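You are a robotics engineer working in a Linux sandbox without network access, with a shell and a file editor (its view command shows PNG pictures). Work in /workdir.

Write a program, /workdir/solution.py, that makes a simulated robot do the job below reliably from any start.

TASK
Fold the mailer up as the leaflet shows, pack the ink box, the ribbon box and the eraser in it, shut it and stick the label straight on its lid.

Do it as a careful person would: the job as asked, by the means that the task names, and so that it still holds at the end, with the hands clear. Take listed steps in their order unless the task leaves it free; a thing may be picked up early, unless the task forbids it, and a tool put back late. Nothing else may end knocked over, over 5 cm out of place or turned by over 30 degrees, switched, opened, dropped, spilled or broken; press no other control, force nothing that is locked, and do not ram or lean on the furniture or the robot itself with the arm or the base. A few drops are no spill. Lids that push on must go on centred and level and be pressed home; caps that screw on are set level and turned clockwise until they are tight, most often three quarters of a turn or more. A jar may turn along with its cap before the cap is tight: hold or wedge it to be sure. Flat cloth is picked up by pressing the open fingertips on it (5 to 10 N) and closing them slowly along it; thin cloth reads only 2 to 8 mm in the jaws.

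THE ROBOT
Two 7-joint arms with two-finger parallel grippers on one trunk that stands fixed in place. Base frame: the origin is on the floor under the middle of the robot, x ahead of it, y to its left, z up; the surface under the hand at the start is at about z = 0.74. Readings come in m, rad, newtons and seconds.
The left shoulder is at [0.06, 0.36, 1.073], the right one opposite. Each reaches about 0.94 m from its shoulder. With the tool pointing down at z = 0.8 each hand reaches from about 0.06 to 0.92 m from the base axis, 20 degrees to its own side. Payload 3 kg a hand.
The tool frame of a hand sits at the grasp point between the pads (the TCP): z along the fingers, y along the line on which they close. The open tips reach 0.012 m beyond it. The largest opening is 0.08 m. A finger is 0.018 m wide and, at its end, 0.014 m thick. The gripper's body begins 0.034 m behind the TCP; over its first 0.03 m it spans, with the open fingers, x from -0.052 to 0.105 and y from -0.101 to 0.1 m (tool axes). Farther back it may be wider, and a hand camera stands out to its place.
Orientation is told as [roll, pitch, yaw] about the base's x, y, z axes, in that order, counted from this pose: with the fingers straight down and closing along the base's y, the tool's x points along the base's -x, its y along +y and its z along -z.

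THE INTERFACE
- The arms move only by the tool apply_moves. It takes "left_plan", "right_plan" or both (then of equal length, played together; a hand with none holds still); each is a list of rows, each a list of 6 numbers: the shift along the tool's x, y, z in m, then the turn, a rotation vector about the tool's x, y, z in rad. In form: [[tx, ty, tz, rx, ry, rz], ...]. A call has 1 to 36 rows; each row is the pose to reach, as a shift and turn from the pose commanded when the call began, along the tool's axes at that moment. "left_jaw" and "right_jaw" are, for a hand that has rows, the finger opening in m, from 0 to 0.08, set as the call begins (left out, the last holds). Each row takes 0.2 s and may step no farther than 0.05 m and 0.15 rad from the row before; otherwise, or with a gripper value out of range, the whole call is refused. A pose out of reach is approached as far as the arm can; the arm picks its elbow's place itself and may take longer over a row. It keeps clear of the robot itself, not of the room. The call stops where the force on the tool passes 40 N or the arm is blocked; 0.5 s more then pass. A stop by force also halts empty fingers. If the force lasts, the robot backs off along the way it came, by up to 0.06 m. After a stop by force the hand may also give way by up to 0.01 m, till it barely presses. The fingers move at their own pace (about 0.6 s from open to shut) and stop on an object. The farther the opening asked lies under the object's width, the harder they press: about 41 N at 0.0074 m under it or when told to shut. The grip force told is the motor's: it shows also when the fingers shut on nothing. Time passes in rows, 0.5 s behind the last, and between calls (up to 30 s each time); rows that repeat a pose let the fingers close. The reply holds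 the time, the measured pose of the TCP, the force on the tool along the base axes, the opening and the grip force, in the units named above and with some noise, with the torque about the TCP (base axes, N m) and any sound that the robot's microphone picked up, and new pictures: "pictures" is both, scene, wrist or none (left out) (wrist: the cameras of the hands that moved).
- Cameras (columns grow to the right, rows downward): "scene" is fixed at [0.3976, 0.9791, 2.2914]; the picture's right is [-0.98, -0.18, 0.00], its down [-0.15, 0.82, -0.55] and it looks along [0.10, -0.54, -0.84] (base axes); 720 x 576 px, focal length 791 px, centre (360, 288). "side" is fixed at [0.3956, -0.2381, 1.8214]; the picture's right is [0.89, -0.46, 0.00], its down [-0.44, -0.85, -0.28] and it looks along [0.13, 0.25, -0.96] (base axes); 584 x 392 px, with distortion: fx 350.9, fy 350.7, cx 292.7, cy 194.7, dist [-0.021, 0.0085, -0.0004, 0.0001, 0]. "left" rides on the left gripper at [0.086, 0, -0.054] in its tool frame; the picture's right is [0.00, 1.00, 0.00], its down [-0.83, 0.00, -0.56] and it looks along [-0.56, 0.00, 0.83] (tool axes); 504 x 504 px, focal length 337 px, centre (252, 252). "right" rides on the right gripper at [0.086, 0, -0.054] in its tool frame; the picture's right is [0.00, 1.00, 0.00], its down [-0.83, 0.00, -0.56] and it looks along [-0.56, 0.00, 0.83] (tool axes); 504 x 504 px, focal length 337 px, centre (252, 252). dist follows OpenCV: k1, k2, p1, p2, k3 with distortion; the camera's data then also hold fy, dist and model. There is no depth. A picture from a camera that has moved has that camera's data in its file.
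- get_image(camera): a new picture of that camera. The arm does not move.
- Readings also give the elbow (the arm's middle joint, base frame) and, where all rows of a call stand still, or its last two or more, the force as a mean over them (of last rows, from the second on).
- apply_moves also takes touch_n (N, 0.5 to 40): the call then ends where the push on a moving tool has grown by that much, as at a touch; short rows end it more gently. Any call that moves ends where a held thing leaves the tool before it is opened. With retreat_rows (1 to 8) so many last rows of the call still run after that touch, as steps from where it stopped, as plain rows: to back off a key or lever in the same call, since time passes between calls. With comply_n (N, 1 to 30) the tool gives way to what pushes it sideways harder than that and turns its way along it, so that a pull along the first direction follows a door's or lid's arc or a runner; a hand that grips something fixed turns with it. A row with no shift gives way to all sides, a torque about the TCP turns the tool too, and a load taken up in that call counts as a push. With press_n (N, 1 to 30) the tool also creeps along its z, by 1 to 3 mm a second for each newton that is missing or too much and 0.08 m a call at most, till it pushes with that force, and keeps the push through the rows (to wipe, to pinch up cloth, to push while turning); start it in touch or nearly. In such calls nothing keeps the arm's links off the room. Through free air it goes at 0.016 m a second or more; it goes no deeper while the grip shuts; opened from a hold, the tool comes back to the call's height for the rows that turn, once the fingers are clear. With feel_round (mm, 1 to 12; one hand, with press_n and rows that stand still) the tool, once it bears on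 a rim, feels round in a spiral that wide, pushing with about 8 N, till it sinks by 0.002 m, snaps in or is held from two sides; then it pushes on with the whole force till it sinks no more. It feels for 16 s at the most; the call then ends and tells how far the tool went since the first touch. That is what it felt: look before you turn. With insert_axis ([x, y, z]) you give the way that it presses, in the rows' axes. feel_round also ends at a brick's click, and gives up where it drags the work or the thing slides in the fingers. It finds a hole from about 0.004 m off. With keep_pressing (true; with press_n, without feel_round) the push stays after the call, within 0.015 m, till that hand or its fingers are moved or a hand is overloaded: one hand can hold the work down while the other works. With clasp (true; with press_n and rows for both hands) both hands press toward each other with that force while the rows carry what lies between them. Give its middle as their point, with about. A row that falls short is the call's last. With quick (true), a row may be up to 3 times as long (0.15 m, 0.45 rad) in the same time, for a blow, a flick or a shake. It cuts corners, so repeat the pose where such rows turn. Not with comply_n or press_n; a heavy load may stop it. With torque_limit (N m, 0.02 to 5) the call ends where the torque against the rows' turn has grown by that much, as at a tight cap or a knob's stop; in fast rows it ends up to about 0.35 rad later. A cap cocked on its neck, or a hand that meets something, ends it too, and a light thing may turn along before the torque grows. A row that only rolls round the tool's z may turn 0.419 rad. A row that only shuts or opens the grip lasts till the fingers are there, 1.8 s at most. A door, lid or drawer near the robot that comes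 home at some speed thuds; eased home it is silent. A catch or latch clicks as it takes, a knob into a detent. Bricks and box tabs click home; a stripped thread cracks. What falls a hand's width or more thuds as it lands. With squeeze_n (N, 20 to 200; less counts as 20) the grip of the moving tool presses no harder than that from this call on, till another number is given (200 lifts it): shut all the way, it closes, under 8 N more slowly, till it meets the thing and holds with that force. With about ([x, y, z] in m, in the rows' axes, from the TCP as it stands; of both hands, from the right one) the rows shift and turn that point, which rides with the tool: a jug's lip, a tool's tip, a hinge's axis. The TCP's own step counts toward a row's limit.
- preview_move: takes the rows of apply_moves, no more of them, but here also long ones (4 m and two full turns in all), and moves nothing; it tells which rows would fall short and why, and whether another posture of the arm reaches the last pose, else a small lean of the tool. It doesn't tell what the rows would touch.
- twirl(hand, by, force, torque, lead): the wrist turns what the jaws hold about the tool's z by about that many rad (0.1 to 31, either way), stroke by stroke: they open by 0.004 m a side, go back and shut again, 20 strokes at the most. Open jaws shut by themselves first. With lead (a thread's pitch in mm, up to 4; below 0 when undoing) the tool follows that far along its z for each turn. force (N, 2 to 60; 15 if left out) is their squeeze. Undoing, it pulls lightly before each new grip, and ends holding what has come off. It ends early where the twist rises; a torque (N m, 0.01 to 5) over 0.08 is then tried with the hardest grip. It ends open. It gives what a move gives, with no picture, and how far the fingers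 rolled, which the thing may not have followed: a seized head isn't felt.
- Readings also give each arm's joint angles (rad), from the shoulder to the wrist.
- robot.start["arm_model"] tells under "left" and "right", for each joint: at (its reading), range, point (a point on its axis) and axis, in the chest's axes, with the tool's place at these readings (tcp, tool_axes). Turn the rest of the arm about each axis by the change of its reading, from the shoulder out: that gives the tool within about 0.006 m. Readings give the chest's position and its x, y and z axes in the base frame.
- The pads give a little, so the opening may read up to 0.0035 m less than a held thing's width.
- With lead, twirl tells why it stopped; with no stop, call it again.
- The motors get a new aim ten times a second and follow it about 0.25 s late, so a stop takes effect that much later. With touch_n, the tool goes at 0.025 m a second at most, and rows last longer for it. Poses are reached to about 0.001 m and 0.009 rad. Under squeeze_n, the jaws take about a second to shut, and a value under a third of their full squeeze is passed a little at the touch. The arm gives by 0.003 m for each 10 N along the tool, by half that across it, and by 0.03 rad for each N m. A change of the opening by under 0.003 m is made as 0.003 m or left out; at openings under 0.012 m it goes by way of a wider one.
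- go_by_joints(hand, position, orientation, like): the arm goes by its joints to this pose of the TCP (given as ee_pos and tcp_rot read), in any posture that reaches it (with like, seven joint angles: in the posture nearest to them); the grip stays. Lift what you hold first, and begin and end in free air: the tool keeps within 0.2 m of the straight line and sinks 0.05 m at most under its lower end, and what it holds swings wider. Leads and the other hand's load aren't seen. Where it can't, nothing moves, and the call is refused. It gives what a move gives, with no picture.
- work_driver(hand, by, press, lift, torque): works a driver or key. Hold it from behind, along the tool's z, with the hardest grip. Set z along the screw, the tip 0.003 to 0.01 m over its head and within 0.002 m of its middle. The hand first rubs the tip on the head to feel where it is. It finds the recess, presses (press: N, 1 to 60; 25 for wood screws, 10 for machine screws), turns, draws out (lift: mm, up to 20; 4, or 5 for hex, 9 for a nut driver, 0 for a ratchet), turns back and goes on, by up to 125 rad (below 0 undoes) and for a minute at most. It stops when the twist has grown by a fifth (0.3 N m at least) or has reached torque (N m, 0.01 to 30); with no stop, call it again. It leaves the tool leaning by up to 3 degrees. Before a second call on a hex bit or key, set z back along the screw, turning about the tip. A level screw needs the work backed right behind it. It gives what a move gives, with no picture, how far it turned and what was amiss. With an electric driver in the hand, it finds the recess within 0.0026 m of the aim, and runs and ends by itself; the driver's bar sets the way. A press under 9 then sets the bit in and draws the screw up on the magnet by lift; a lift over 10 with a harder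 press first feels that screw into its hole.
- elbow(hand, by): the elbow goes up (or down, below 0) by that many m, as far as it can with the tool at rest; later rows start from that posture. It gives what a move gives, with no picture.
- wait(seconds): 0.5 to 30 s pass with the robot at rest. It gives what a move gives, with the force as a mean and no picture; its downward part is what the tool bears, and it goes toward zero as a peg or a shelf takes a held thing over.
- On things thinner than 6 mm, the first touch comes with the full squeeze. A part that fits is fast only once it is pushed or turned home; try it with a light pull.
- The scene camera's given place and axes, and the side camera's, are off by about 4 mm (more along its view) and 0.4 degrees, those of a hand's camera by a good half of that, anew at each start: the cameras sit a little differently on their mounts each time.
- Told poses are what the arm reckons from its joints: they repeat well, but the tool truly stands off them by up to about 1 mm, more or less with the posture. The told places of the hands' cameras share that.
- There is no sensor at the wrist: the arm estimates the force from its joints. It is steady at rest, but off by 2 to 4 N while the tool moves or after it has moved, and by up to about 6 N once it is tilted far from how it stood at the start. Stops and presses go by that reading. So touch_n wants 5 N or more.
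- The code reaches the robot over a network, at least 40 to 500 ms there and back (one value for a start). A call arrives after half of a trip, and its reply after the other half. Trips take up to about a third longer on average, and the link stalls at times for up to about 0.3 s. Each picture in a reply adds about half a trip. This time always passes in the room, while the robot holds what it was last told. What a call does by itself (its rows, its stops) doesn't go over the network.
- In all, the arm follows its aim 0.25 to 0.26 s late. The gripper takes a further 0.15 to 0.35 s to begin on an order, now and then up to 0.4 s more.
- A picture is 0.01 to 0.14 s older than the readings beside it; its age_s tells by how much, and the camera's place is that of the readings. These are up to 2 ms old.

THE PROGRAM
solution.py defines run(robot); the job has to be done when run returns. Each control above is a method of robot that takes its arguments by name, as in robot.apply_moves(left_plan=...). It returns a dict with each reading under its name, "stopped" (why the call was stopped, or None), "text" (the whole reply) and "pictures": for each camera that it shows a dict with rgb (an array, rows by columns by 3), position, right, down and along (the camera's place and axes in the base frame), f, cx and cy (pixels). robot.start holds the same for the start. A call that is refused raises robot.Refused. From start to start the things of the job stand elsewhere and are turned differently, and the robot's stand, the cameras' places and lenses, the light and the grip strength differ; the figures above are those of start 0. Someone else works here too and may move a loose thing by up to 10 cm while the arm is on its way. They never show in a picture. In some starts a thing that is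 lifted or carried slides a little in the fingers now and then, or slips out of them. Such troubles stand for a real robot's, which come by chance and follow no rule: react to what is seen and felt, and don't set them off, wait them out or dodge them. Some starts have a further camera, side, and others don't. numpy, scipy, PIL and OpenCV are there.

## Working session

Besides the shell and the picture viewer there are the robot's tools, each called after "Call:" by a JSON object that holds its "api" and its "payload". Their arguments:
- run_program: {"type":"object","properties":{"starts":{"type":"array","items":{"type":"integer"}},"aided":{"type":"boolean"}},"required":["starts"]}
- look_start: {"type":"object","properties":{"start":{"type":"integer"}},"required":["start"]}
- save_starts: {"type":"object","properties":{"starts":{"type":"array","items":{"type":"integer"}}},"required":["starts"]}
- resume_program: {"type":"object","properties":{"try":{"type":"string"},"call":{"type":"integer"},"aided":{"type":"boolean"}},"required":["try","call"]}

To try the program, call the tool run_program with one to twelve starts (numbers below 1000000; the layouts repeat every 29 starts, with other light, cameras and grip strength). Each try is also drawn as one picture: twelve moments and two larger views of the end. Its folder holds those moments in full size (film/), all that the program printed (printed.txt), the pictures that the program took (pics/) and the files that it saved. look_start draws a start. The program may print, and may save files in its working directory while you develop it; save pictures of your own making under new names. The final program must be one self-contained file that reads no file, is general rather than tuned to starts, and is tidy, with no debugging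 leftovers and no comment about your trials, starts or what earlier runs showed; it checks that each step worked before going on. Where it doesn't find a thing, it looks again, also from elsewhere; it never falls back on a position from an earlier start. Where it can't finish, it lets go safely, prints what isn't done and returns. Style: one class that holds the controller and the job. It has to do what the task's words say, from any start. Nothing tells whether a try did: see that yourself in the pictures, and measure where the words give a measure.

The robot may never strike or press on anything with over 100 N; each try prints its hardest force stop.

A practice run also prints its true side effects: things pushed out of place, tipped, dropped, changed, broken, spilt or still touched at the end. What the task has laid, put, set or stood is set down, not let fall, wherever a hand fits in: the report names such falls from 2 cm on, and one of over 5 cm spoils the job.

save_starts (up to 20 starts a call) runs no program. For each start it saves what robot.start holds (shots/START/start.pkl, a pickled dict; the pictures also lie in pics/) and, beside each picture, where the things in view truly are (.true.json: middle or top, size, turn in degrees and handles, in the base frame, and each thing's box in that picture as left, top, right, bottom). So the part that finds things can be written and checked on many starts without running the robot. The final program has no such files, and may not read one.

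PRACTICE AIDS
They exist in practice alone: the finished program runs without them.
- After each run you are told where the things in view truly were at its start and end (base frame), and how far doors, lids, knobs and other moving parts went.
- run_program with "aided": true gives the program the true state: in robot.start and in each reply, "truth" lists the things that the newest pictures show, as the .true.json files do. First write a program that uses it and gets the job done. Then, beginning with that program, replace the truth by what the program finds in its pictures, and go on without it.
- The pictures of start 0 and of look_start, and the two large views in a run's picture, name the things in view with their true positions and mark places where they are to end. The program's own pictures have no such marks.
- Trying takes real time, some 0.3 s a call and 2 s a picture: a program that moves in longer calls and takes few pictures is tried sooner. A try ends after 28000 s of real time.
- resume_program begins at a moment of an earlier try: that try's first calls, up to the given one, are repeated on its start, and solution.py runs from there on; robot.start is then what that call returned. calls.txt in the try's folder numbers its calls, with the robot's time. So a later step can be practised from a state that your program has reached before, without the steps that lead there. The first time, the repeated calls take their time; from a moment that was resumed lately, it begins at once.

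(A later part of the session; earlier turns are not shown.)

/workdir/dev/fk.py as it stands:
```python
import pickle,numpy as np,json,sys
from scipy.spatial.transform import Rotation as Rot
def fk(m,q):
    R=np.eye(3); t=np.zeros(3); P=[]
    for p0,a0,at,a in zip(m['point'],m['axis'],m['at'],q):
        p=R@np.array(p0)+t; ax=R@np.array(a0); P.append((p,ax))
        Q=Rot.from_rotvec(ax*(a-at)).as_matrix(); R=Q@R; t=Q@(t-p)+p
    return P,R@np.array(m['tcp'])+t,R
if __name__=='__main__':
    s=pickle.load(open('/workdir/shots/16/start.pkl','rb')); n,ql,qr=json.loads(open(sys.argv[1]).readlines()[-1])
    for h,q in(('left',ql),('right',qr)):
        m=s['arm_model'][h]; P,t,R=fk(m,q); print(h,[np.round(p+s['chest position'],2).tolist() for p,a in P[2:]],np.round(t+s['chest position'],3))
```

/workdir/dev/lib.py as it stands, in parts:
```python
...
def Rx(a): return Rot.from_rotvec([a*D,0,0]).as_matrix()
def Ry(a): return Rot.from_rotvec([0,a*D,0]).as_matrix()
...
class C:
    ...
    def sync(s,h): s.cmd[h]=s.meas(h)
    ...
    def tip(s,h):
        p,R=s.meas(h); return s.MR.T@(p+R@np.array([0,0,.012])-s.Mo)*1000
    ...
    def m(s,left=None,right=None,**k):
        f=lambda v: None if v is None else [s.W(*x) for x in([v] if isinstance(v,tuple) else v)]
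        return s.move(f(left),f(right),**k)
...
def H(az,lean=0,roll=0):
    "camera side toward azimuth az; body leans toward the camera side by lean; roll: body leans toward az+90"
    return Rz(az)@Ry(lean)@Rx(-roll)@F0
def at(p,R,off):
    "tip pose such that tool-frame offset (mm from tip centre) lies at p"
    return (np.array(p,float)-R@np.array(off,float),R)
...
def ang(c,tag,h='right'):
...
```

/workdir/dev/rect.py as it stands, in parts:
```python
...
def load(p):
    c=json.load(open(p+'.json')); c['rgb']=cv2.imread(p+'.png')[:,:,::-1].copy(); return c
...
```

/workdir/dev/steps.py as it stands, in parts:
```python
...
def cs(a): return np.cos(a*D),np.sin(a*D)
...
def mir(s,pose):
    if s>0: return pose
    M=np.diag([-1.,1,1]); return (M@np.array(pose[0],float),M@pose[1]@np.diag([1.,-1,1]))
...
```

Call:
{"api": "resume_program", "payload": {"try": "062_start16", "call": 187, "aided": true}}

```text
start 16: the program ran to its end; ended at 438 s after 13 calls; force stops 0; side effects: mo box front is still touched; mo box left inner is still touched; mo box left roll is still touched; picture: runs/063_start16/film.png
truly, at the start (base frame, m): mailer middle [0.454, -0.014, 0.741], turned -85.0 degrees; ink box middle [0.584, 0.256, 0.749], turned -146.0 degrees; mailer inside top [0.458, -0.014, 0.743], turned -85.0 degrees; ribbon box middle [0.611, 0.391, 0.748], turned 67.0 degrees; eraser middle [0.57, -0.343, 0.748], turned -16.0 degrees; label middle [0.652, -0.262, 0.799], turned -79.0 degrees; label feeder middle [0.689, -0.254, 0.775], turned -79.0 degrees; mailer right lid wing middle [0.621, -0.103, 0.741], turned to 0.0 degrees (shut 90.0, open 0.0); mailer right back ear middle [0.542, -0.12, 0.741], turned to 0.0 degrees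 (shut 90.0, open 0.0); mailer right inner wall middle [0.469, -0.198, 0.741], turned to -0.0 degrees (shut 90.0, open 0.0); mailer left lid wing middle [0.604, 0.101, 0.741], turned to 0.0 degrees (shut 90.0, open 0.0); mailer right wall top middle [0.467, -0.168, 0.741], turned to -0.0 degrees (shut 90.0, open 0.0); leaflet middle [0.882, -0.057, 0.873], turned -95.0 degrees; mailer left back ear middle [0.523, 0.104, 0.741], turned to 0.0 degrees (shut 90.0, open 0.0); mailer right outer wall middle [0.464, -0.136, 0.741], turned to -0.0 degrees (shut 90.0, open 0.0); mailer left inner wall middle [0.439, 0.17, 0.741], turned to -0.0 degrees (shut 90.0, open 0.0)
truly, at the end (base frame, m): mailer middle [0.455, 0.004, 0.742], turned -85.0 degrees; ink box middle [0.584, 0.256, 0.749], turned -146.0 degrees; mailer inside top [0.459, 0.004, 0.743], turned -85.0 degrees; ribbon box middle [0.611, 0.391, 0.748], turned 67.0 degrees; eraser middle [0.57, -0.343, 0.748], turned -16.0 degrees; label middle [0.652, -0.262, 0.799], turned -79.0 degrees; mailer left front ear middle [0.418, 0.091, 0.769], turned to 89.4 degrees (shut 90.0, open 0.0); mailer left outer wall middle [0.446, 0.097, 0.77], turned to 89.2 degrees (shut 90.0, open 0.0); mailer left inner wall middle [0.447, 0.085, 0.775], turned to 107.4 degrees (shut 90.0, open 0.0); mailer left wall top middle [0.447, 0.094, 0.8], turned to 59.4 degrees (shut 90.0, open 0.0); mailer left back ear middle [0.476, 0.096, 0.769], turned to 89.4 degrees (shut 90.0, open 0.0); mailer right inner wall middle [0.463, -0.082, 0.771], turned to 89.5 degrees (shut 90.0, open 0.0); mailer right outer wall middle [0.464, -0.09, 0.77], turned to 89.5 degrees (shut 90.0, open 0.0); mailer right wall top middle [0.464, -0.086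, 0.799], turned to 89.8 degrees (shut 90.0, open 0.0); mailer front wall middle [0.404, -0.001, 0.77], turned to 89.7 degrees (shut 90.0, open 0.0); mailer back wall middle [0.507, 0.008, 0.77], turned to 88.1 degrees (shut 90.0, open 0.0)
truly, parts that move: mailer right lid wing turns from 90 (shut) to 0 (open) degrees: 0 at the start, 0 to 0 on the way, 0 at the end; mailer right back ear turns from 90 (shut) to 0 (open) degrees: 0 at the start, 0 to 0 on the way, 0 at the end; mailer right inner wall turns from 90 (shut) to 0 (open) degrees: -0 at the start, -0 to 89.5 on the way, 89.5 at the end; mailer left lid wing turns from 90 (shut) to 0 (open) degrees: 0 at the start, 0 to 0 on the way, -0 at the end; mailer right wall top turns from 90 (shut) to 0 (open) degrees: -0 at the start, -0 to 90.1 on the way, 89.8 at the end; mailer left back ear turns from 90 (shut) to 0 (open) degrees: 0 at the start, 0 to 90.1 on the way, 89.4 at the end; mailer right outer wall turns from 90 (shut) to 0 (open) degrees: -0 at the start, -0 to 89.5 on the way, 89.5 at the end; mailer left inner wall turns from 90 (shut) to 0 (open) degrees: -0 at the start, -0 to 154.6 on the way, 107.4 at the end
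state 416.3 416.3
0 [ 3. -0.  0.] o30.0 g1 [ 89.2  53.9 111. ] 254.1 False
70 0 30 [ 3. -0.  0.] o29.6 g0 [ 89.2  53.8 111. ] 254.0 False
66 0 16 [ 2. -2.  1.] o16.0 g0 [ 90.4  53.4 121.3] 265.1 False
66 0 0 [ 2. -1.  1.] o9.0 g22 [ 90.5  58.3 121.2] 270.0 False
62 0 0 [-0. -5. 12.] o9.0 g21 [ 90.5  59.4 120.1] 270.0 False
59 0 0 [-0. -5. 20.] o9.0 g22 [ 90.4  60.3 119.3] 270.0 False
57 0 0 [-1. -7. 25.] o9.0 g22 [ 90.4  61.  118.6] 270.0 False
55 0 0 [-2. -7. 28.] o9.0 g22 [ 90.4  61.9 117.8] 270.1 False
53 0 0 [-3. -9. 34.] o9.0 g22 [ 90.3  63.9 115.9] 270.1 False
58 0 0 [-0. -5. 20.] o9.0 g22 [ 90.2  64.5 115.3] 270.0 False
58 -3 0 [ 2. -3. 16.] o9.0 g22 [ 90.4  67.1 112.9] 270.4 False
58 -6 0 [ 8. -1. 13.] o9.7 g22 [ 90.4  71.  109.1] 270.5 False
55 -6 0 [ 5. -3. 23.] o9.7 g22 [ 90.4  71.5 108.6] 270.5 False
open [ 2. -1.  0.] o30.0 g0 [ 89.2  59.4 107.4] 256.0 False
```

```bash
cd /workdir && cat > solution.py <<'E'
import sys; sys.path.insert(0,'/workdir/dev')
from steps import *
def run(robot):
    c=C(robot); c.load(62); s=-1; y=-15
    h='left'; M=lambda L:[mir(s,p) for p in L]
    mv=lambda L,**k: c.m(**{h:M(L)},**k)
    K=lambda x,z,r: at([x,y,z],Ry(r)@H(-90,-6),[0,0,-47])
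    def pr(t):
        a=[c.now['mailer left '+n]['now'] for n in('outer wall','wall top','inner wall')]
        print(t,np.round(c.F(h)),'z%.1f o%.1f g%.0f'%(c.tip(h)[2],c.last[h+'_opening']*1e3,c.last[h+'_grasp_force']),np.round(a,1),round(sum(a),1),'click' in c.last['text'])
    pr('0')
    mv([K(92,66,24),K(91,61,22),K(87,60,10),K(84,57,0),K(82,54,0)],step=.0015,turn=.04,hold=2); pr('flip')
    for x,z,r,g in((85,61,0,24),(88,64,0,16),(90,66,0,12),(90,66,0,8),(90,62,0,8),(90,59,0,8),(90,57,0,8),(90,55,0,8),(90,53,0,8),(90,55,-3,8),(90,55,-6,8)):
        mv([K(x,z,r)],step=.0015,turn=.04,hold=3,**{h+'_jaw':g/1000}); pr(f'{z} {r} {g}')
        if 'click' in c.last['text']: break
    mv([K(90,60,0)],**{h+'_jaw':0.03},hold=4); pr('open')
E
```

```text
(no output)
```

Call:
{"api": "resume_program", "payload": {"try": "062_start16", "call": 176, "aided": true}}

```text
start 16: the program ran to its end; ended at 419 s after 11 calls; force stops 0; side effects: mo box front is still touched; mo box left roll is still touched; picture: runs/064_start16/film.png
truly, at the start (base frame, m): mailer middle [0.454, -0.014, 0.741], turned -85.0 degrees; ink box middle [0.584, 0.256, 0.749], turned -146.0 degrees; mailer inside top [0.458, -0.014, 0.743], turned -85.0 degrees; ribbon box middle [0.611, 0.391, 0.748], turned 67.0 degrees; eraser middle [0.57, -0.343, 0.748], turned -16.0 degrees; label middle [0.652, -0.262, 0.799], turned -79.0 degrees; label feeder middle [0.689, -0.254, 0.775], turned -79.0 degrees; mailer right lid wing middle [0.621, -0.103, 0.741], turned to 0.0 degrees (shut 90.0, open 0.0); mailer right back ear middle [0.542, -0.12, 0.741], turned to 0.0 degrees (shut 90.0, open 0.0); mailer right inner wall middle [0.469, -0.198, 0.741],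 turned to -0.0 degrees (shut 90.0, open 0.0); mailer left lid wing middle [0.604, 0.101, 0.741], turned to 0.0 degrees (shut 90.0, open 0.0); mailer right wall top middle [0.467, -0.168, 0.741], turned to -0.0 degrees (shut 90.0, open 0.0); leaflet middle [0.882, -0.057, 0.873], turned -95.0 degrees; mailer left back ear middle [0.523, 0.104, 0.741], turned to 0.0 degrees (shut 90.0, open 0.0); mailer right outer wall middle [0.464, -0.136, 0.741], turned to -0.0 degrees (shut 90.0, open 0.0); mailer left inner wall middle [0.439, 0.17, 0.741], turned to -0.0 degrees (shut 90.0, open 0.0)
truly, at the end (base frame, m): mailer middle [0.455, 0.004, 0.741], turned -85.0 degrees; ink box middle [0.584, 0.256, 0.749], turned -146.0 degrees; mailer inside top [0.459, 0.004, 0.743], turned -85.0 degrees; ribbon box middle [0.611, 0.391, 0.748], turned 67.0 degrees; eraser middle [0.57, -0.343, 0.748], turned -16.0 degrees; label middle [0.652, -0.262, 0.799], turned -79.0 degrees; mailer left front ear middle [0.418, 0.09, 0.769], turned to 89.9 degrees (shut 90.0, open 0.0); mailer left outer wall middle [0.446, 0.096, 0.77], turned to 90.4 degrees (shut 90.0, open 0.0); mailer left inner wall middle [0.447, 0.09, 0.772], turned to 99.6 degrees (shut 90.0, open 0.0); mailer left wall top middle [0.447, 0.093, 0.799], turned to 80.7 degrees (shut 90.0, open 0.0); mailer left back ear middle [0.476, 0.096, 0.769], turned to 89.9 degrees (shut 90.0, open 0.0); mailer right inner wall middle [0.463, -0.082, 0.771], turned to 89.4 degrees (shut 90.0, open 0.0); mailer right outer wall middle [0.464, -0.09, 0.77], turned to 89.5 degrees (shut 90.0, open 0.0); mailer right wall top middle [0.463, -0.086, 0.799], turned to 89.8 degrees (shut 90.0, open 0.0); mailer front wall middle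 [0.404, -0.001, 0.77], turned to 89.7 degrees (shut 90.0, open 0.0); mailer back wall middle [0.507, 0.008, 0.77], turned to 89.1 degrees (shut 90.0, open 0.0)
truly, parts that move: mailer right lid wing turns from 90 (shut) to 0 (open) degrees: 0 at the start, 0 to 0 on the way, 0 at the end; mailer right back ear turns from 90 (shut) to 0 (open) degrees: 0 at the start, 0 to 0 on the way, 0 at the end; mailer right inner wall turns from 90 (shut) to 0 (open) degrees: -0 at the start, -0 to 89.4 on the way, 89.4 at the end; mailer left lid wing turns from 90 (shut) to 0 (open) degrees: 0 at the start, 0 to 0 on the way, -0 at the end; mailer right wall top turns from 90 (shut) to 0 (open) degrees: -0 at the start, -0 to 90.1 on the way, 89.8 at the end; mailer left back ear turns from 90 (shut) to 0 (open) degrees: 0 at the start, 0 to 90.1 on the way, 89.9 at the end; mailer right outer wall turns from 90 (shut) to 0 (open) degrees: -0 at the start, -0 to 89.5 on the way, 89.5 at the end; mailer left inner wall turns from 90 (shut) to 0 (open) degrees: -0 at the start, -0 to 154.6 on the way, 99.6 at the end
state 396.9 396.9
0 [-3. -1.  3.] z30.6 o46.4 g2 [ 89.4   4.4 120.5] 214.3 False
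flip [-7. -1. 22.] z15.1 o45.6 g0 [90.5 87.  75.7] 253.2 False
61 0 24 [1. 2. 7.] z15.9 o23.8 g0 [89.4 85.5 79. ] 253.9 False
(left the tool)
64 0 16 [2. 1. 3.] z17.7 o16.0 g1 [ 89.3  71.6 100.4] 261.3 False
66 0 12 [ 3. -0. -1.] z18.4 o12.1 g1 [ 89.8  68.9 108.5] 267.2 False
66 0 8 [ 1. -2. -1.] z18.5 o9.0 g14 [ 90.1  67.9 112.1] 270.1 False
62 0 8 [-2. -5. 10.] z18.5 o9.0 g14 [ 90.1  67.8 112.1] 270.0 False
59 0 8 [-4. -7. 18.] z17.4 o9.4 g14 [ 90.2  70.2 109.9] 270.3 False
57 0 8 [-5. -8. 21.] z16.9 o9.4 g14 [ 90.   74.7 105.5] 270.2 False
55 0 8 [-6. -6. 24.] z16.5 o9.4 g14 [ 90.   80.1 100.3] 270.4 True
open [ 1. -1.  9.] z16.3 o30.4 g0 [90.4 80.7 99.6] 270.7 False
```

```bash
cd /workdir
cat >> dev/steps.py <<'E'
def LF(b,x,n,sl,R,off):
    "pose in the frame of the lid leaning back by b; n toward the inside, sl along the lid"
    T=Rx(-b); return at(np.array([0,53.3,58.3])+T@[x,-n,sl],T@R,off)
def tuck(c,s,x=45,gend=0):
    h='right' if s>0 else 'left'; M=lambda L:[mir(s,p) for p in L]
    mv=lambda L,**k: c.m(**{h:M(L)},**k); R=H(0); g=40
    bk=[0,g/2+14,0]
    mv([([200,0,200],R),([170,170,200],R),at([x+60,160,175],R,bk),at([x,160,170],R,bk)],**{h+'_jaw':g/1000}); ang(c,'behind',h)
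    mv([at([x,55+135*cs(b)[1],58+135*cs(b)[0]],R,bk) for b in(35,25,15,5,0)]); ang(c,'stop',h)
    mv([LF(0,x,40*cs(t)[1]-1.5*cs(t)[0],99.7+38*cs(t)[0]+1.5*cs(t)[1],R,bk) for t in range(10,91,10)],step=.01); ang(c,'90',h)
    mv([LF(0,x,26,92,R,[0,g/2,0])],step=.005); ang(c,'110',h)
    mv([LF(b,x,12.5,90,R,[0,0,0]) for b in(5,15,25)],**{h+'_jaw':.028}); ang(c,'lean',h)
    mv([LF(25,x,12.5,76,R,[0,0,0])],step=.005); ang(c,'down',h)
    mv([LF(25,x,6,74,R,[0,0,0])],**{h+'_jaw':.015},hold=3); ang(c,'15',h)
    mv([LF(25,x,1,74,R,[0,0,0])],**{h+'_jaw':gend},hold=4); ang(c,'flat %.1f'%(c.last[h+'_opening']*1e3),h)
    mv([LF(25,x,1,74,R,[0,0,0])]*3+[LF(25,x,10,120,R,[0,0,0]),LF(25,x,10,160,R,[0,0,0])],**{h+'_jaw':.04}); ang(c,'rel',h)
def wing(c,s,sl=52):
    h='right' if s>0 else 'left'; M=lambda L:[mir(s,p) for p in L]
    mv=lambda L,**k: c.m(**{h:M(L)},**k); R=H(0,60); g=40
    bk=[-9,g/2+14,0]
    mv([([200,130,200],H(0,30)),LF(0,160,-65,sl,R,bk),LF(0,108,-65,sl,R,bk)],**{h+'_jaw':g/1000}); ang(c,'behind',h)
    mv([LF(0,108,-3,sl,R,bk)],step=.015); ang(c,'stop',h)
    mv([LF(0,82+np.interp(w,[0,60],[28,39])*cs(w)[0]+1.5*cs(w)[1],np.interp(w,[0,60],[28,39])*cs(w)[1]-1.5*cs(w)[0],sl,R,bk) for w in range(10,91,10)],step=.01); ang(c,'90',h)
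    mv([LF(0,73,25,sl,R,[-9,g/2,0])],step=.005); ang(c,'110',h)
    mv([LF(0,70,11,sl,R,[-9,0,0])]*3+[LF(0,58,11,sl,R,[-9,0,0])],**{h+'_jaw':.026},step=.005); ang(c,'in',h)
    mv([LF(0,58,1,sl,R,[-9,0,0])],**{h+'_jaw':0},hold=4); ang(c,'flat %.1f'%(c.last[h+'_opening']*1e3),h)
    mv([LF(0,58,1,sl,R,[-9,0,0])]*3+[LF(0,70,8,sl,R,[-9,0,0]),LF(0,130,8,sl+30,R,[-9,0,0])],**{h+'_jaw':.04},step=.015); ang(c,'rel',h)
E
cat > solution.py <<'E'
import sys; sys.path.insert(0,'/workdir/dev')
from steps import *
def run(robot):
    c=C(robot); c.load(64); s=-1; y=-15
    h='left'; M=lambda L:[mir(s,p) for p in L]
    mv=lambda L,**k: c.m(**{h:M(L)},**k)
    K=lambda x,z,r: at([x,y,z],Ry(r)@H(-90,-6),[0,0,-47])
    mv([K(90,54,0)],step=.002,hold=2); ang(c,'home',h)
    mv([K(90,130,0),([200,-20,150],H(-45))])
    tuck(c,-1); wing(c,-1)
E
```

```text
(no output)
```

Call:
{"api": "resume_program", "payload": {"try": "064_start16", "call": 187, "aided": true}}

```text
start 16: the program ran to its end; ended at 434 s after 6 calls; force stops 1, the hardest at 43 N; side effects: mo box front is still touched; mo box flap is still touched; mo box lid is still touched; mo box right dust is still touched; picture: runs/065_start16/film.png
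truly, at the start (base frame, m): mailer middle [0.454, -0.014, 0.741], turned -85.0 degrees; ink box middle [0.584, 0.256, 0.749], turned -146.0 degrees; mailer inside top [0.458, -0.014, 0.743], turned -85.0 degrees; ribbon box middle [0.611, 0.391, 0.748], turned 67.0 degrees; eraser middle [0.57, -0.343, 0.748], turned -16.0 degrees; label middle [0.652, -0.262, 0.799], turned -79.0 degrees; label feeder middle [0.689, -0.254, 0.775], turned -79.0 degrees; mailer right lid wing middle [0.621, -0.103, 0.741], turned to 0.0 degrees (shut 90.0, open 0.0); mailer right back ear middle [0.542, -0.12, 0.741], turned to 0.0 degrees (shut 90.0, open 0.0); mailer right inner wall middle [0.469, -0.198, 0.741], turned to -0.0 degrees (shut 90.0, open 0.0); mailer left lid wing middle [0.604, 0.101, 0.741], turned to 0.0 degrees (shut 90.0, open 0.0); mailer right wall top middle [0.467, -0.168, 0.741], turned to -0.0 degrees (shut 90.0, open 0.0); leaflet middle [0.882, -0.057, 0.873], turned -95.0 degrees; mailer left back ear middle [0.523, 0.104, 0.741], turned to 0.0 degrees (shut 90.0, open 0.0); mailer right outer wall middle [0.464, -0.136, 0.741], turned to -0.0 degrees (shut 90.0, open 0.0); mailer left inner wall middle [0.439, 0.17, 0.741], turned to -0.0 degrees (shut 90.0, open 0.0)
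truly, at the end (base frame, m): mailer middle [0.453, 0.003, 0.741], turned -85.0 degrees; ink box middle [0.584, 0.256, 0.749], turned -146.0 degrees; mailer inside top [0.457, 0.004, 0.743], turned -85.0 degrees; ribbon box middle [0.611, 0.391, 0.748], turned 67.0 degrees; eraser middle [0.57, -0.343, 0.748], turned -16.0 degrees; label middle [0.652, -0.262, 0.799], turned -79.0 degrees; mailer right inner wall middle [0.461, -0.083, 0.771], turned to 90.0 degrees (shut 90.0, open 0.0); mailer tuck flap middle [0.478, 0.006, 0.908], turned to 63.3 degrees (shut 90.0, open 0.0); mailer right outer wall middle [0.462, -0.09, 0.77], turned to 89.5 degrees (shut 90.0, open 0.0); mailer right wall top middle [0.462, -0.086, 0.799], turned to 89.3 degrees (shut 90.0, open 0.0); mailer front wall middle [0.402, -0.001, 0.77], turned to 90.8 degrees (shut 90.0, open 0.0); mailer right back ear middle [0.491, -0.084, 0.769], turned to 89.4 degrees (shut 90.0, open 0.0); mailer lid middle [0.503, 0.008, 0.848], turned to 4.0 degrees (shut 90.0, open 0.0); mailer left lid wing middle [0.494, 0.11, 0.849], turned to -0.0 degrees (shut 90.0, open 0.0); mailer back wall middle [0.505, 0.008, 0.77], turned to 88.9 degrees (shut 90.0, open 0.0); mailer right lid wing middle [0.513, -0.094, 0.849], turned to -0.2 degrees (shut 90.0, open 0.0)
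truly, parts that move: mailer right lid wing turns from 90 (shut) to 0 (open) degrees: 0 at the start, -0.2 to 0 on the way, -0.2 at the end; mailer right back ear turns from 90 (shut) to 0 (open) degrees: 0 at the start, 0 to 89.4 on the way, 89.4 at the end; mailer right inner wall turns from 90 (shut) to 0 (open) degrees: -0 at the start, -0 to 90 on the way, 90 at the end; mailer left lid wing turns from 90 (shut) to 0 (open) degrees: 0 at the start, 0 to 0 on the way, -0 at the end; mailer right wall top turns from 90 (shut) to 0 (open) degrees: -0 at the start, -0 to 89.9 on the way, 89.3 at the end; mailer left back ear turns from 90 (shut) to 0 (open) degrees: 0 at the start, 0 to 90.1 on the way, 90 at the end; mailer right outer wall turns from 90 (shut) to 0 (open) degrees: -0 at the start, -0 to 89.5 on the way, 89.5 at the end; mailer left inner wall turns from 90 (shut) to 0 (open) degrees: -0 at the start, -0 to 120.5 on the way, 91 at the end
state 419.1 419.1
[1] home [-88 -19  15] [-2 -6 22] M(0,2,1 y-85 t0) F=90 Lbe=90 Lfe=90 Li=91 Lo=90 Lt=89 Rbe=89 Ri=89 Ro=90 Rt=90  q 0.7 0.4 0.2 ez 1.32
[3] behind [-45 194 169] [ 1 -1  1] M(0,2,2 y-85 t0) B=89 F=90 Rbe=89 Ri=90 Ro=90 Rt=90 lid=-36 tuck=-1  q 0.5 0.9 -1.3 ez 1.3
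[4] stop [-45  89 192] [0 0 1] M(0,2,2 y-84 t0) B=91 F=90 Rbe=89 Ri=90 Ro=90 Rt=90 lid=-2 tuck=1  q 0.3 0.8 -1.1 ez 1.36
[5] 90 [-44  51 171] [-3  5 26] M(-0,1,3 y-84 t1) B=88 F=91 Rbe=89 Ri=90 Ro=90 Rt=89 lid=2 tuck=67  q 0.3 0.7 -1.1 ez 1.36
[6] !! [-44  52 171] [0 1 9] M(1,-0,2 y-85 t0) B=89 F=91 Rbe=89 Ri=90 Ro=90 Rt=89 lid=4 tuck=63 STOP in row 3 (left hand): the force on the tool passed its limit at 43 N (the readings are from  q 0.4 0.8 -1.1 ez 1.36
```

```bash
cd /workdir && python - <<'E'
from PIL import Image
im=Image.open('runs/065_start16/film.png'); im.crop((0,600,1280,1000)).save('tmp/a.png')
E
ls runs/065_start16/film
```

```text
00_393s.png
01_393s.png
02_393s.png
03_414s.png
04_414s.png
05_414s.png
06_414s.png
07_414s.png
08_414s.png
09_434s.png
10_434s.png
11_434s.png
```

View /workdir/tmp/a.png

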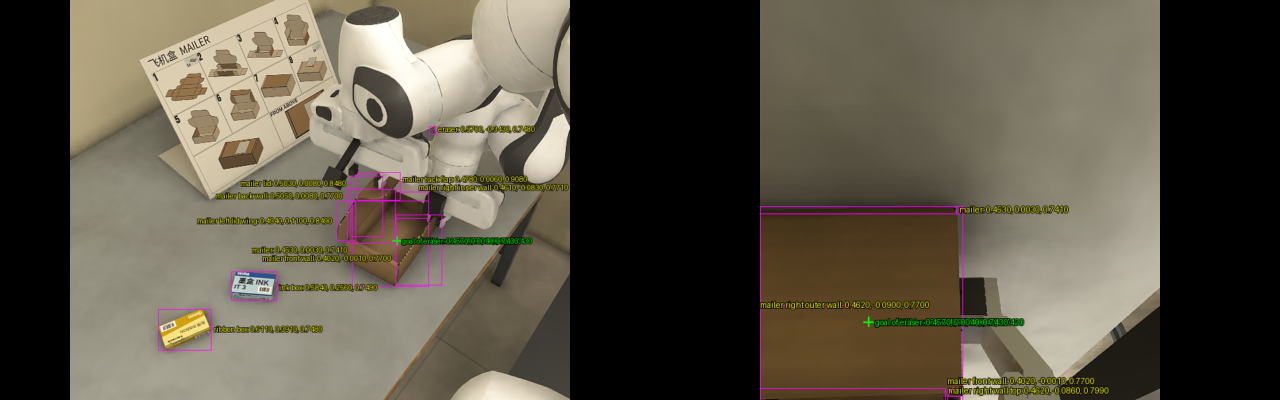

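```bash
cd /workdir && cut -c1-330 runs/065_start16/log.txt | tail -4; tail -2 runs/065_start16/q.txt; python dev/fk.py runs/065_start16/q.txt; python - <<'E'
from PIL import Image
im=Image.open('runs/065_start16/film/11_434s.png'); print(im.size); im.crop((250,60,650,400)).resize((1000,850),Image.LANCZOS).save('tmp/a.png')
E
```

```text
[3] left_plan=20 left_jaw=0.04 l:[-45.0, 194.1, 168.6] F[0.6, -1.0, 0.8] o40.2 r:[66.7, -49.4, 23.3] F[0.4, 0.5, -0.1] o2.7 | 
[4] left_plan=6 l:[-44.9, 89.1, 192.1] F[0.4, -0.2, 1.4] o40.2 r:[66.7, -49.5, 23.3] F[1.3, -0.3, -0.7] o2.7 | 
[5] left_plan=10 l:[-44.5, 50.8, 170.8] F[-2.8, 4.8, 25.8] o39.0 r:[67.1, -50.6, 21.6] F[3.5, -0.4, 0.5] o2.7 | 
[6] left_plan=3 l:[-43.7, 52.0, 171.0] F[-0.3, 1.2, 9.2] o40.2 r:[67.2, -51.3, 19.7] F[1.2, -2.1, 0.1] o2.7 | stops so far: 1, the hardest at 43 N | stopped in row 3 (left hand): the force on the tool passed its limit at 43 N (the readings are from after the stop); the commanded pose is now the measured one
[5, [1.436, 0.269, -0.834, 2.248, 0.323, 0.744, -1.098], [0.162, 0.438, 0.419, 2.541, -0.26, 0.155, -0.866]]
[6, [1.44, 0.283, -0.845, 2.232, 0.353, 0.768, -1.131], [0.161, 0.445, 0.421, 2.539, -0.258, 0.157, -0.864]]
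left [[0.07, 0.27, 1.38], [0.14, 0.23, 1.36], [0.43, 0.09, 1.13], [0.43, 0.09, 1.13], [0.5, 0.05, 1.02]] [0.501 0.053 0.923]
right [[0.19, -0.34, 1.36], [0.26, -0.29, 1.33], [0.36, -0.16, 0.97], [0.36, -0.16, 0.97], [0.41, -0.08, 0.87]] [ 0.409 -0.069  0.772]
(640, 400)
```

View /workdir/tmp/a.png

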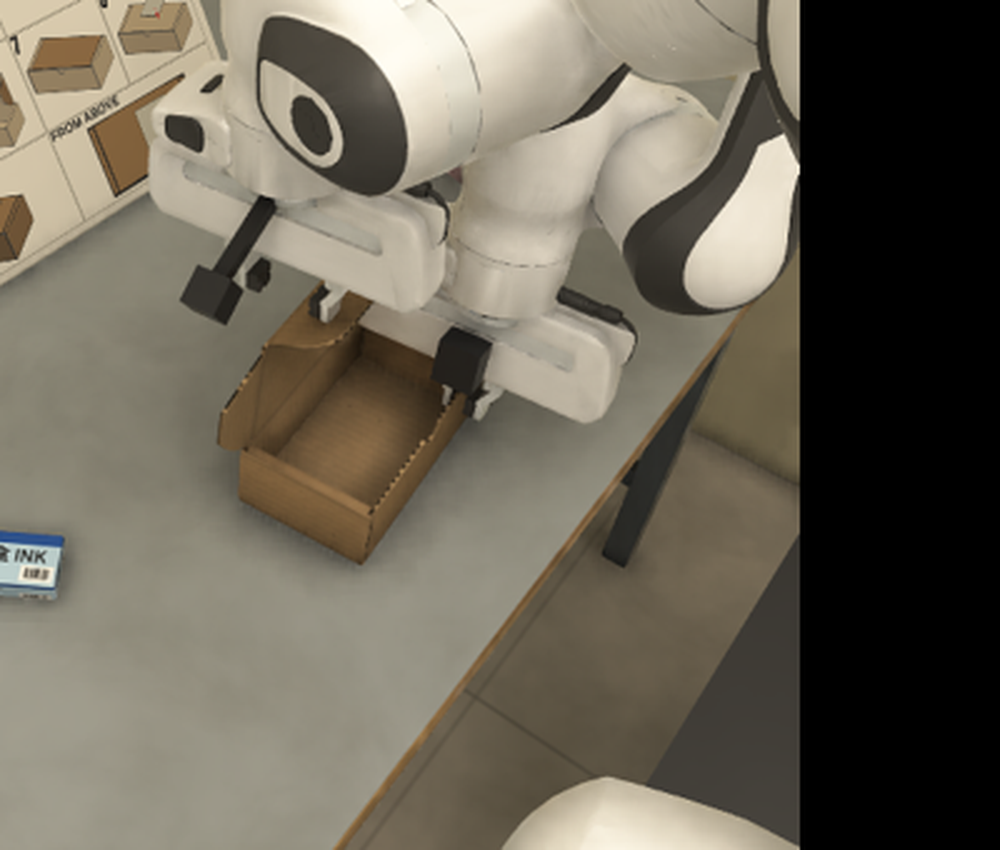

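```bash
cd /workdir
python - <<'E'
s=open('/workdir/dev/steps.py').read()
a=s.index('def tuck(')
s=s[:a]+'''def tuck(c,s,x=15,gend=.015):
    h='right' if s>0 else 'left'; M=lambda L:[mir(s,p) for p in L]
    mv=lambda L,**k: c.m(**{h:M(L)},**k); R=H(0); g=40
    bk=[0,g/2+14,0]
    mv([([170,-40,200],R),([170,110,200],R),LF(0,x+60,-15,138,R,bk),LF(0,x,-15,138,R,bk)],**{h+'_jaw':g/1000}); ang(c,'behind',h)
    mv([LF(0,x,40*cs(t)[1]-1.5*cs(t)[0],99.7+38*cs(t)[0]+1.5*cs(t)[1],R,bk) for t in range(0,91,10)],step=.01); ang(c,'90',h)
    mv([LF(0,x,26,90,R,[0,g/2,0])],step=.005); ang(c,'110',h)
    mv([LF(0,x,12.5,88,R,[0,0,0])]*3+[LF(0,x,12.5,76,R,[0,0,0])],**{h+'_jaw':.028},step=.005); ang(c,'down',h)
    mv([LF(0,x,gend*500-1.5,74,R,[0,0,0])],**{h+'_jaw':gend},hold=4); ang(c,'flat %.1f'%(c.last[h+'_opening']*1e3),h)
    mv([LF(0,x,gend*500-1.5,74,R,[0,0,0])]*3+[LF(0,x,10,120,R,[0,0,0]),LF(0,x,10,160,R,[0,0,0])],**{h+'_jaw':.04}); ang(c,'rel',h)
def wing(c,s,sl=52,back=65):
    h='right' if s>0 else 'left'; M=lambda L:[mir(s,p) for p in L]
    mv=lambda L,**k: c.m(**{h:M(L)},**k); R=H(0,60); g=40
    bk=[-9,g/2+14,0]
    mv([([200,80,220],H(0,30)),LF(0,160,-back,sl,R,bk),LF(0,108,-back,sl,R,bk)],**{h+'_jaw':g/1000}); ang(c,'behind',h)
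    mv([LF(0,108,-3,sl,R,bk)],step=.015); ang(c,'stop',h)
    mv([LF(0,82+np.interp(w,[0,60],[28,39])*cs(w)[0]+1.5*cs(w)[1],np.interp(w,[0,60],[28,39])*cs(w)[1]-1.5*cs(w)[0],sl,R,bk) for w in range(10,91,10)],step=.01); ang(c,'90',h)
    mv([LF(0,73,25,sl,R,[-9,g/2,0])],step=.005); ang(c,'110',h)
    mv([LF(0,70,11,sl,R,[-9,0,0])]*3+[LF(0,58,11,sl,R,[-9,0,0])],**{h+'_jaw':.026},step=.005); ang(c,'in',h)
    mv([LF(0,58,1,sl,R,[-9,0,0])],**{h+'_jaw':0},hold=4); ang(c,'flat %.1f'%(c.last[h+'_opening']*1e3),h)
def unwing(c,s,b=0,sl=52):
    h='right' if s>0 else 'left'; M=lambda L:[mir(s,p) for p in L]
    mv=lambda L,**k: c.m(**{h:M(L)},**k); R=H(0,60)
    mv([LF(b,58,1,sl,R,[-9,0,0])]*4+[LF(b,70,1,sl,R,[-9,0,0]),LF(b,130,1,sl+30,R,[-9,0,0])],**{h+'_jaw':.03},step=.015); ang(c,'rel',h)
'''
open('/workdir/dev/steps.py','w').write(s)
E
cat > solution.py <<'E'
import sys; sys.path.insert(0,'/workdir/dev')
from steps import *
def run(robot):
    c=C(robot); c.load(65)
    wing(c,-1)
    c.m(right=[([66,-51.5,24],H(0,8))]*4+[([66,-51.5,75],H(0,8)),([170,-70,90],H(0,8))],right_jaw=.03); c.sync('right')
    tuck(c,1); wing(c,1,back=15); unwing(c,1)
E
```

```text
(no output)
```

Call:
{"api": "resume_program", "payload": {"try": "065_start16", "call": 189, "aided": true}}

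```text
start 16: the program ran to its end; ended at 443 s after 8 calls; force stops 1, the hardest at 44 N; side effects: none; picture: runs/066_start16/film.png
truly, at the start (base frame, m): mailer middle [0.454, -0.014, 0.741], turned -85.0 degrees; ink box middle [0.584, 0.256, 0.749], turned -146.0 degrees; mailer inside top [0.458, -0.014, 0.743], turned -85.0 degrees; ribbon box middle [0.611, 0.391, 0.748], turned 67.0 degrees; eraser middle [0.57, -0.343, 0.748], turned -16.0 degrees; label middle [0.652, -0.262, 0.799], turned -79.0 degrees; label feeder middle [0.689, -0.254, 0.775], turned -79.0 degrees; mailer right lid wing middle [0.621, -0.103, 0.741], turned to 0.0 degrees (shut 90.0, open 0.0); mailer right back ear middle [0.542, -0.12, 0.741], turned to 0.0 degrees (shut 90.0, open 0.0); mailer right inner wall middle [0.469, -0.198, 0.741], turned to -0.0 degrees (shut 90.0, open 0.0); mailer left lid wing middle [0.604, 0.101, 0.741], turned to 0.0 degrees (shut 90.0, open 0.0); mailer right wall top middle [0.467, -0.168, 0.741], turned to -0.0 degrees (shut 90.0, open 0.0); leaflet middle [0.882, -0.057, 0.873], turned -95.0 degrees; mailer left back ear middle [0.523, 0.104, 0.741], turned to 0.0 degrees (shut 90.0, open 0.0); mailer right outer wall middle [0.464, -0.136, 0.741], turned to -0.0 degrees (shut 90.0, open 0.0); mailer left inner wall middle [0.439, 0.17, 0.741], turned to -0.0 degrees (shut 90.0, open 0.0)
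truly, at the end (base frame, m): mailer middle [0.431, -0.017, 0.741], turned -90.0 degrees; ink box middle [0.584, 0.256, 0.749], turned -146.0 degrees; mailer inside top [0.435, -0.017, 0.743], turned -90.0 degrees; ribbon box middle [0.611, 0.391, 0.748], turned 67.0 degrees; eraser middle [0.57, -0.343, 0.748], turned -16.0 degrees; label middle [0.652, -0.262, 0.799], turned -79.0 degrees; mailer left lid wing middle [0.484, 0.075, 0.852], turned to 62.1 degrees (shut 90.0, open 0.0); mailer tuck flap middle [0.53, -0.017, 0.913], turned to 0.6 degrees (shut 90.0, open 0.0); mailer left wall top middle [0.431, 0.073, 0.799], turned to 87.1 degrees (shut 90.0, open 0.0); mailer left outer wall middle [0.431, 0.076, 0.77], turned to 89.5 degrees (shut 90.0, open 0.0); mailer left inner wall middle [0.431, 0.069, 0.771], turned to 92.2 degrees (shut 90.0, open 0.0); mailer lid middle [0.501, -0.017, 0.844], turned to -24.2 degrees (shut 90.0, open 0.0); mailer left front ear middle [0.402, 0.073, 0.768], turned to 89.4 degrees (shut 90.0, open 0.0); mailer back wall middle [0.482, -0.017, 0.77], turned to 91.2 degrees (shut 90.0, open 0.0); mailer right lid wing middle [0.502, -0.119, 0.845], turned to -0.5 degrees (shut 90.0, open 0.0); mailer front wall middle [0.38, -0.017, 0.77], turned to 90.4 degrees (shut 90.0, open 0.0)
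truly, parts that move: mailer right lid wing turns from 90 (shut) to 0 (open) degrees: 0 at the start, -0.5 to 0 on the way, -0.5 at the end; mailer right back ear turns from 90 (shut) to 0 (open) degrees: 0 at the start, 0 to 0 on the way, 0 at the end; mailer right inner wall turns from 90 (shut) to 0 (open) degrees: -0 at the start, -0 to 90.2 on the way, 90.2 at the end; mailer left lid wing turns from 90 (shut) to 0 (open) degrees: 0 at the start, 0 to 97.8 on the way, 62.1 at the end; mailer right wall top turns from 90 (shut) to 0 (open) degrees: -0 at the start, -0 to 89.8 on the way, 89.1 at the end; mailer left back ear turns from 90 (shut) to 0 (open) degrees: 0 at the start, 0 to 90 on the way, 89.4 at the end; mailer right outer wall turns from 90 (shut) to 0 (open) degrees: -0 at the start, -0 to 89.5 on the way, 89.5 at the end; mailer left inner wall turns from 90 (shut) to 0 (open) degrees: -0 at the start, -0 to 99.6 on the way, 92.2 at the end
state 423.5 423.5
[1] behind [-112  152  102] [ 0 -2  1] M(0,2,2 y-85 t0) B=89 F=90 Lbe=89 Ri=90 Ro=90 Rt=90 lid=-36 tuck=-1  q -0.0 0.3 -1.7 ez 1.15
[2] stop [-113   90  102] [ 0 -1  2] M(-0,1,2 y-84 t0) B=91 F=90 Lbe=90 Li=92 Lo=90 Lt=88 Lw=13 Ri=90 Ro=90 Rt=89  q -0.0 0.1 -1.7 ez 1.16
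[3] 90 [-88  49 102] [-1 -2  1] M(0,2,3 y-84 t1) B~92 F=91 Lbe=89 Li=92 Lo=90 Lt=88 Lw=90 Ri=90 Ro=90 Rt=89 lid=-3  q -0.0 0.0 -1.6 ez 1.16
[4] 110 [-79  49 102] [-6 -1  3] M(3,5,2 y-87 t0) B~91 F=90 Lbe=89 Li=92 Lo=90 Lt=88 Lw=95 Ri=90 Ro=90 Rt=89 lid=-13  q -0.0 -0.0 -1.6 ez 1.16
[5] in [-67  45 103] [-9  2  2] M(4,6,14 y-88 t8) F=90 Lbe=89 Lfe=89 Li=92 Lo=90 Lt=87 Lw=98 Ri=90 Ro=90 Rt=89  q -0.0 -0.1 -1.6 ez 1.16
[6] flat 0.0 [-66  55 103] [-7  2  4] M(3,6,17 y-88 t10) F=90 Lbe=89 Lfe=89 Li=92 Lo=90 Lt=87 Lw=96 Ri=90 Ro=90 Rt=89  q -0.0 -0.0 -1.6 ez 1.15
[8] !! [ 82 110 205] [ 1  1 -1] M(19,-24,1 y-90 t0) B=91 Lbe=89 Lfe=89 Li=92 Lo=90 Lt=87 Lw=63 lid=-24 STOP in row 15 (right hand): the force on the tool passed its limit at 44 N (the readings are fro q -0.4 0.9 -0.9 ez 1.34
```

```bash
cd /workdir && python - <<'E'
s=open('/workdir/dev/steps.py').read()
a=s.index('def wing('); b=s.index('def unwing')
s=s[:a]+'''def wing(c,s,sl=52,back=65):
    h='right' if s>0 else 'left'; M=lambda L:[mir(s,p) for p in L]
    mv=lambda L,**k: c.m(**{h:M(L)},**k); R=H(25,60); g=44
    bk=[-9,g/2+14,0]
    mv([([200,80,220],H(0,30)),LF(0,160,-back,sl,R,bk),LF(0,108,-back,sl,R,bk)],**{h+'_jaw':g/1000}); ang(c,'behind',h)
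    mv([LF(0,108,-3,sl,R,bk)],step=.015); ang(c,'stop',h)
    mv([LF(0,82+np.interp(w,[0,60],[28,37])*cs(w)[0]+1.5*cs(w)[1],np.interp(w,[0,60],[28,37])*cs(w)[1]-1.5*cs(w)[0],sl,R,bk) for w in range(10,81,10)],step=.01); ang(c,'80',h)
    mv([LF(0,74,23,sl,R,[-9,g/2,0])],step=.005); ang(c,'110',h)
    mv([LF(0,66,11,sl,H(12,60),[-9,0,0])]*3+[LF(0,58,11,sl,H(0,60),[-9,0,0])],**{h+'_jaw':.026},step=.005); ang(c,'in',h)
    mv([LF(0,58,1,sl,H(0,60),[-9,0,0])],**{h+'_jaw':0},hold=4); ang(c,'flat %.1f'%(c.last[h+'_opening']*1e3),h)
'''+s[b:]
open('/workdir/dev/steps.py','w').write(s)
E
```

```text
(no output)
```

Call:
{"api": "resume_program", "payload": {"try": "065_start16", "call": 189, "aided": true}}

```text
start 16: the program ran to its end; ended at 459 s after 15 calls; force stops 1, the hardest at 40 N; side effects: mo label is still touched; mo box lid is still touched; mo box left dust is still touched; picture: runs/067_start16/film.png
truly, at the start (base frame, m): mailer middle [0.454, -0.014, 0.741], turned -85.0 degrees; ink box middle [0.584, 0.256, 0.749], turned -146.0 degrees; mailer inside top [0.458, -0.014, 0.743], turned -85.0 degrees; ribbon box middle [0.611, 0.391, 0.748], turned 67.0 degrees; eraser middle [0.57, -0.343, 0.748], turned -16.0 degrees; label middle [0.652, -0.262, 0.799], turned -79.0 degrees; label feeder middle [0.689, -0.254, 0.775], turned -79.0 degrees; mailer right lid wing middle [0.621, -0.103, 0.741], turned to 0.0 degrees (shut 90.0, open 0.0); mailer right back ear middle [0.542, -0.12, 0.741], turned to 0.0 degrees (shut 90.0, open 0.0); mailer right inner wall middle [0.469, -0.198, 0.741], turned to -0.0 degrees (shut 90.0, open 0.0); mailer left lid wing middle [0.604, 0.101, 0.741], turned to 0.0 degrees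 (shut 90.0, open 0.0); mailer right wall top middle [0.467, -0.168, 0.741], turned to -0.0 degrees (shut 90.0, open 0.0); leaflet middle [0.882, -0.057, 0.873], turned -95.0 degrees; mailer left back ear middle [0.523, 0.104, 0.741], turned to 0.0 degrees (shut 90.0, open 0.0); mailer right outer wall middle [0.464, -0.136, 0.741], turned to -0.0 degrees (shut 90.0, open 0.0); mailer left inner wall middle [0.439, 0.17, 0.741], turned to -0.0 degrees (shut 90.0, open 0.0)
truly, at the end (base frame, m): mailer middle [0.46, 0.0, 0.743], turned -81.0 degrees; ink box middle [0.584, 0.256, 0.749], turned -146.0 degrees; mailer inside top [0.464, 0.0, 0.744], turned -81.0 degrees; ribbon box middle [0.611, 0.391, 0.748], turned 67.0 degrees; eraser middle [0.57, -0.343, 0.748], turned -16.0 degrees; label middle [0.652, -0.262, 0.799], turned -79.0 degrees; mailer left lid wing middle [0.498, 0.067, 0.851], turned to 172.0 degrees (shut 90.0, open 0.0); mailer right lid wing middle [0.526, -0.095, 0.85], turned to -0.0 degrees (shut 90.0, open 0.0); mailer left wall top middle [0.445, 0.088, 0.801], turned to 87.6 degrees (shut 90.0, open 0.0); mailer lid middle [0.51, 0.007, 0.85], turned to -1.9 degrees (shut 90.0, open 0.0); mailer left inner wall middle [0.446, 0.085, 0.773], turned to 91.6 degrees (shut 90.0, open 0.0); mailer left outer wall middle [0.445, 0.092, 0.772], turned to 89.5 degrees (shut 90.0, open 0.0); mailer tuck flap middle [0.486, 0.002, 0.902], turned to 86.0 degrees (shut 90.0, open 0.0); mailer back wall middle [0.51, 0.007, 0.772], turned to 90.8 degrees (shut 90.0, open 0.0); mailer left front ear middle [0.417, 0.084, 0.77], turned to 89.4 degrees (shut 90.0, open 0.0); mailer right wall top middle [0.474, -0.09, 0.799], turned to 89.4 degrees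 (shut 90.0, open 0.0)
truly, parts that move: mailer right lid wing turns from 90 (shut) to 0 (open) degrees: 0 at the start, 0 to 0 on the way, -0 at the end; mailer right back ear turns from 90 (shut) to 0 (open) degrees: 0 at the start, 0 to 0 on the way, 0 at the end; mailer right inner wall turns from 90 (shut) to 0 (open) degrees: -0 at the start, -0 to 89.8 on the way, 89.8 at the end; mailer left lid wing turns from 90 (shut) to 0 (open) degrees: 0 at the start, 0 to 172 on the way, 172 at the end; mailer right wall top turns from 90 (shut) to 0 (open) degrees: -0 at the start, -0 to 89.8 on the way, 89.4 at the end; mailer left back ear turns from 90 (shut) to 0 (open) degrees: 0 at the start, 0 to 90 on the way, 89.4 at the end; mailer right outer wall turns from 90 (shut) to 0 (open) degrees: -0 at the start, -0 to 89.5 on the way, 89.5 at the end; mailer left inner wall turns from 90 (shut) to 0 (open) degrees: -0 at the start, -0 to 99.6 on the way, 91.6 at the end
state 423.5 423.5
[1] behind [-97 153 102] [ 1 -2 -1] M(0,2,2 y-85 t0) B=89 F=90 Lbe=89 Ri=90 Ro=90 Rt=90 lid=-36 tuck=-1  q -0.1 0.8 -1.8 ez 1.14
[2] stop [-97  91 102] [ 2 -1 -1] M(-1,0,2 y-84 t0) B=91 F=90 Lbe=89 Lo=90 Lt=88 Lw=6 Ri=90 Ro=90 Rt=90 lid=-11  q -0.1 0.7 -1.8 ez 1.16
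[3] 80 [-80  52 102] [ 0 -3 -1] M(1,3,2 y-85 t0) B~91 F=90 Lbe=89 Li=91 Lo=90 Lt=88 Lw=85 Ri=90 Ro=90 Rt=90 lid=-14  q -0.1 0.6 -1.8 ez 1.17
[4] 110 [-69  52 102] [-1 -2 -1] M(0,3,2 y-85 t0) B~91 F=90 Lbe=89 Li=91 Lo=90 Lt=88 Lw=101 Ri=90 Ro=90 Rt=90 lid=-18  q -0.1 0.6 -1.8 ez 1.16
[5] in [-63  43 101] [-1  0  1] M(1,2,3 y-85 t1) B~91 F=91 Lbe=89 Li=91 Lo=90 Lt=88 Lw=134 Ri=90 Ro=90 Rt=90 lid=-5  q -0.0 -0.1 -1.6 ez 1.16
[6] flat 5.1 [-63  52 102] [-2 -3  3] M(0,2,3 y-85 t1) B~91 F=90 Lbe=89 Li=92 Lo=90 Lt=88 Lw=172 Ri=90 Ro=90 Rt=90 lid=-2  q -0.0 -0.0 -1.6 ez 1.16
[8] behind [ 14 102 196] [0 1 0] M(5,8,3 y-81 t2) B=91 Lbe=89 Lfe=89 Li=92 Lo=90 Lt=88 Lw=172 lid=-4 tuck=-1  q -0.4 0.9 -0.8 ez 1.33
[9] 90 [ 14  48 161] [1 4 8] M(-1,4,3 y-86 t1) B=91 Lbe=89 Lfe=89 Li=92 Lo=90 Lt=88 Lw=172 lid=4 tuck=85  q -0.4 0.8 -0.7 ez 1.34
[10] 110 [ 14  47 150] [1 2 5] M(1,4,3 y-83 t1) B=91 Lbe=89 Lfe=89 Li=92 Lo=90 Lt=88 Lw=172 tuck=112  q -0.5 0.8 -0.7 ez 1.34
[11] down [ 14  42 137] [1 4 7] M(2,6,3 y-83 t1) B=91 Lbe=89 Lfe=89 Li=92 Lo=90 Lt=88 Lw=172 lid=1 tuck=132  q -0.5 0.7 -0.7 ez 1.33
(left the tool)
[13] flat 16.4 [ 15  47 133] [0 2 2] M(2,4,3 y-83 t1) B=91 Lbe=89 Lfe=89 Li=92 Lo=90 Lt=88 Lw=172 tuck=153  q -0.5 0.7 -0.7 ez 1.33
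[14] rel [ 15  43 218] [-1  1 -2] M(4,7,3 y-81 t1) B=91 F=90 Lbe=89 Lfe=89 Li=92 Lo=90 Lt=88 Lw=172 lid=-2 tuck=86  q -0.3 0.9 -0.8 ez 1.36
[15] !! [150 103 109] [-2 -2  4] M(4,7,3 y-81 t1) B=91 Lbe=89 Lfe=89 Li=92 Lo=90 Lt=88 Lw=172 lid=-2 tuck=86 STOP in row 15 (right hand): the force on the tool passed its limit at 40 N (the readings are fro q 0.3 1.0 -2.2 ez 1.24
```

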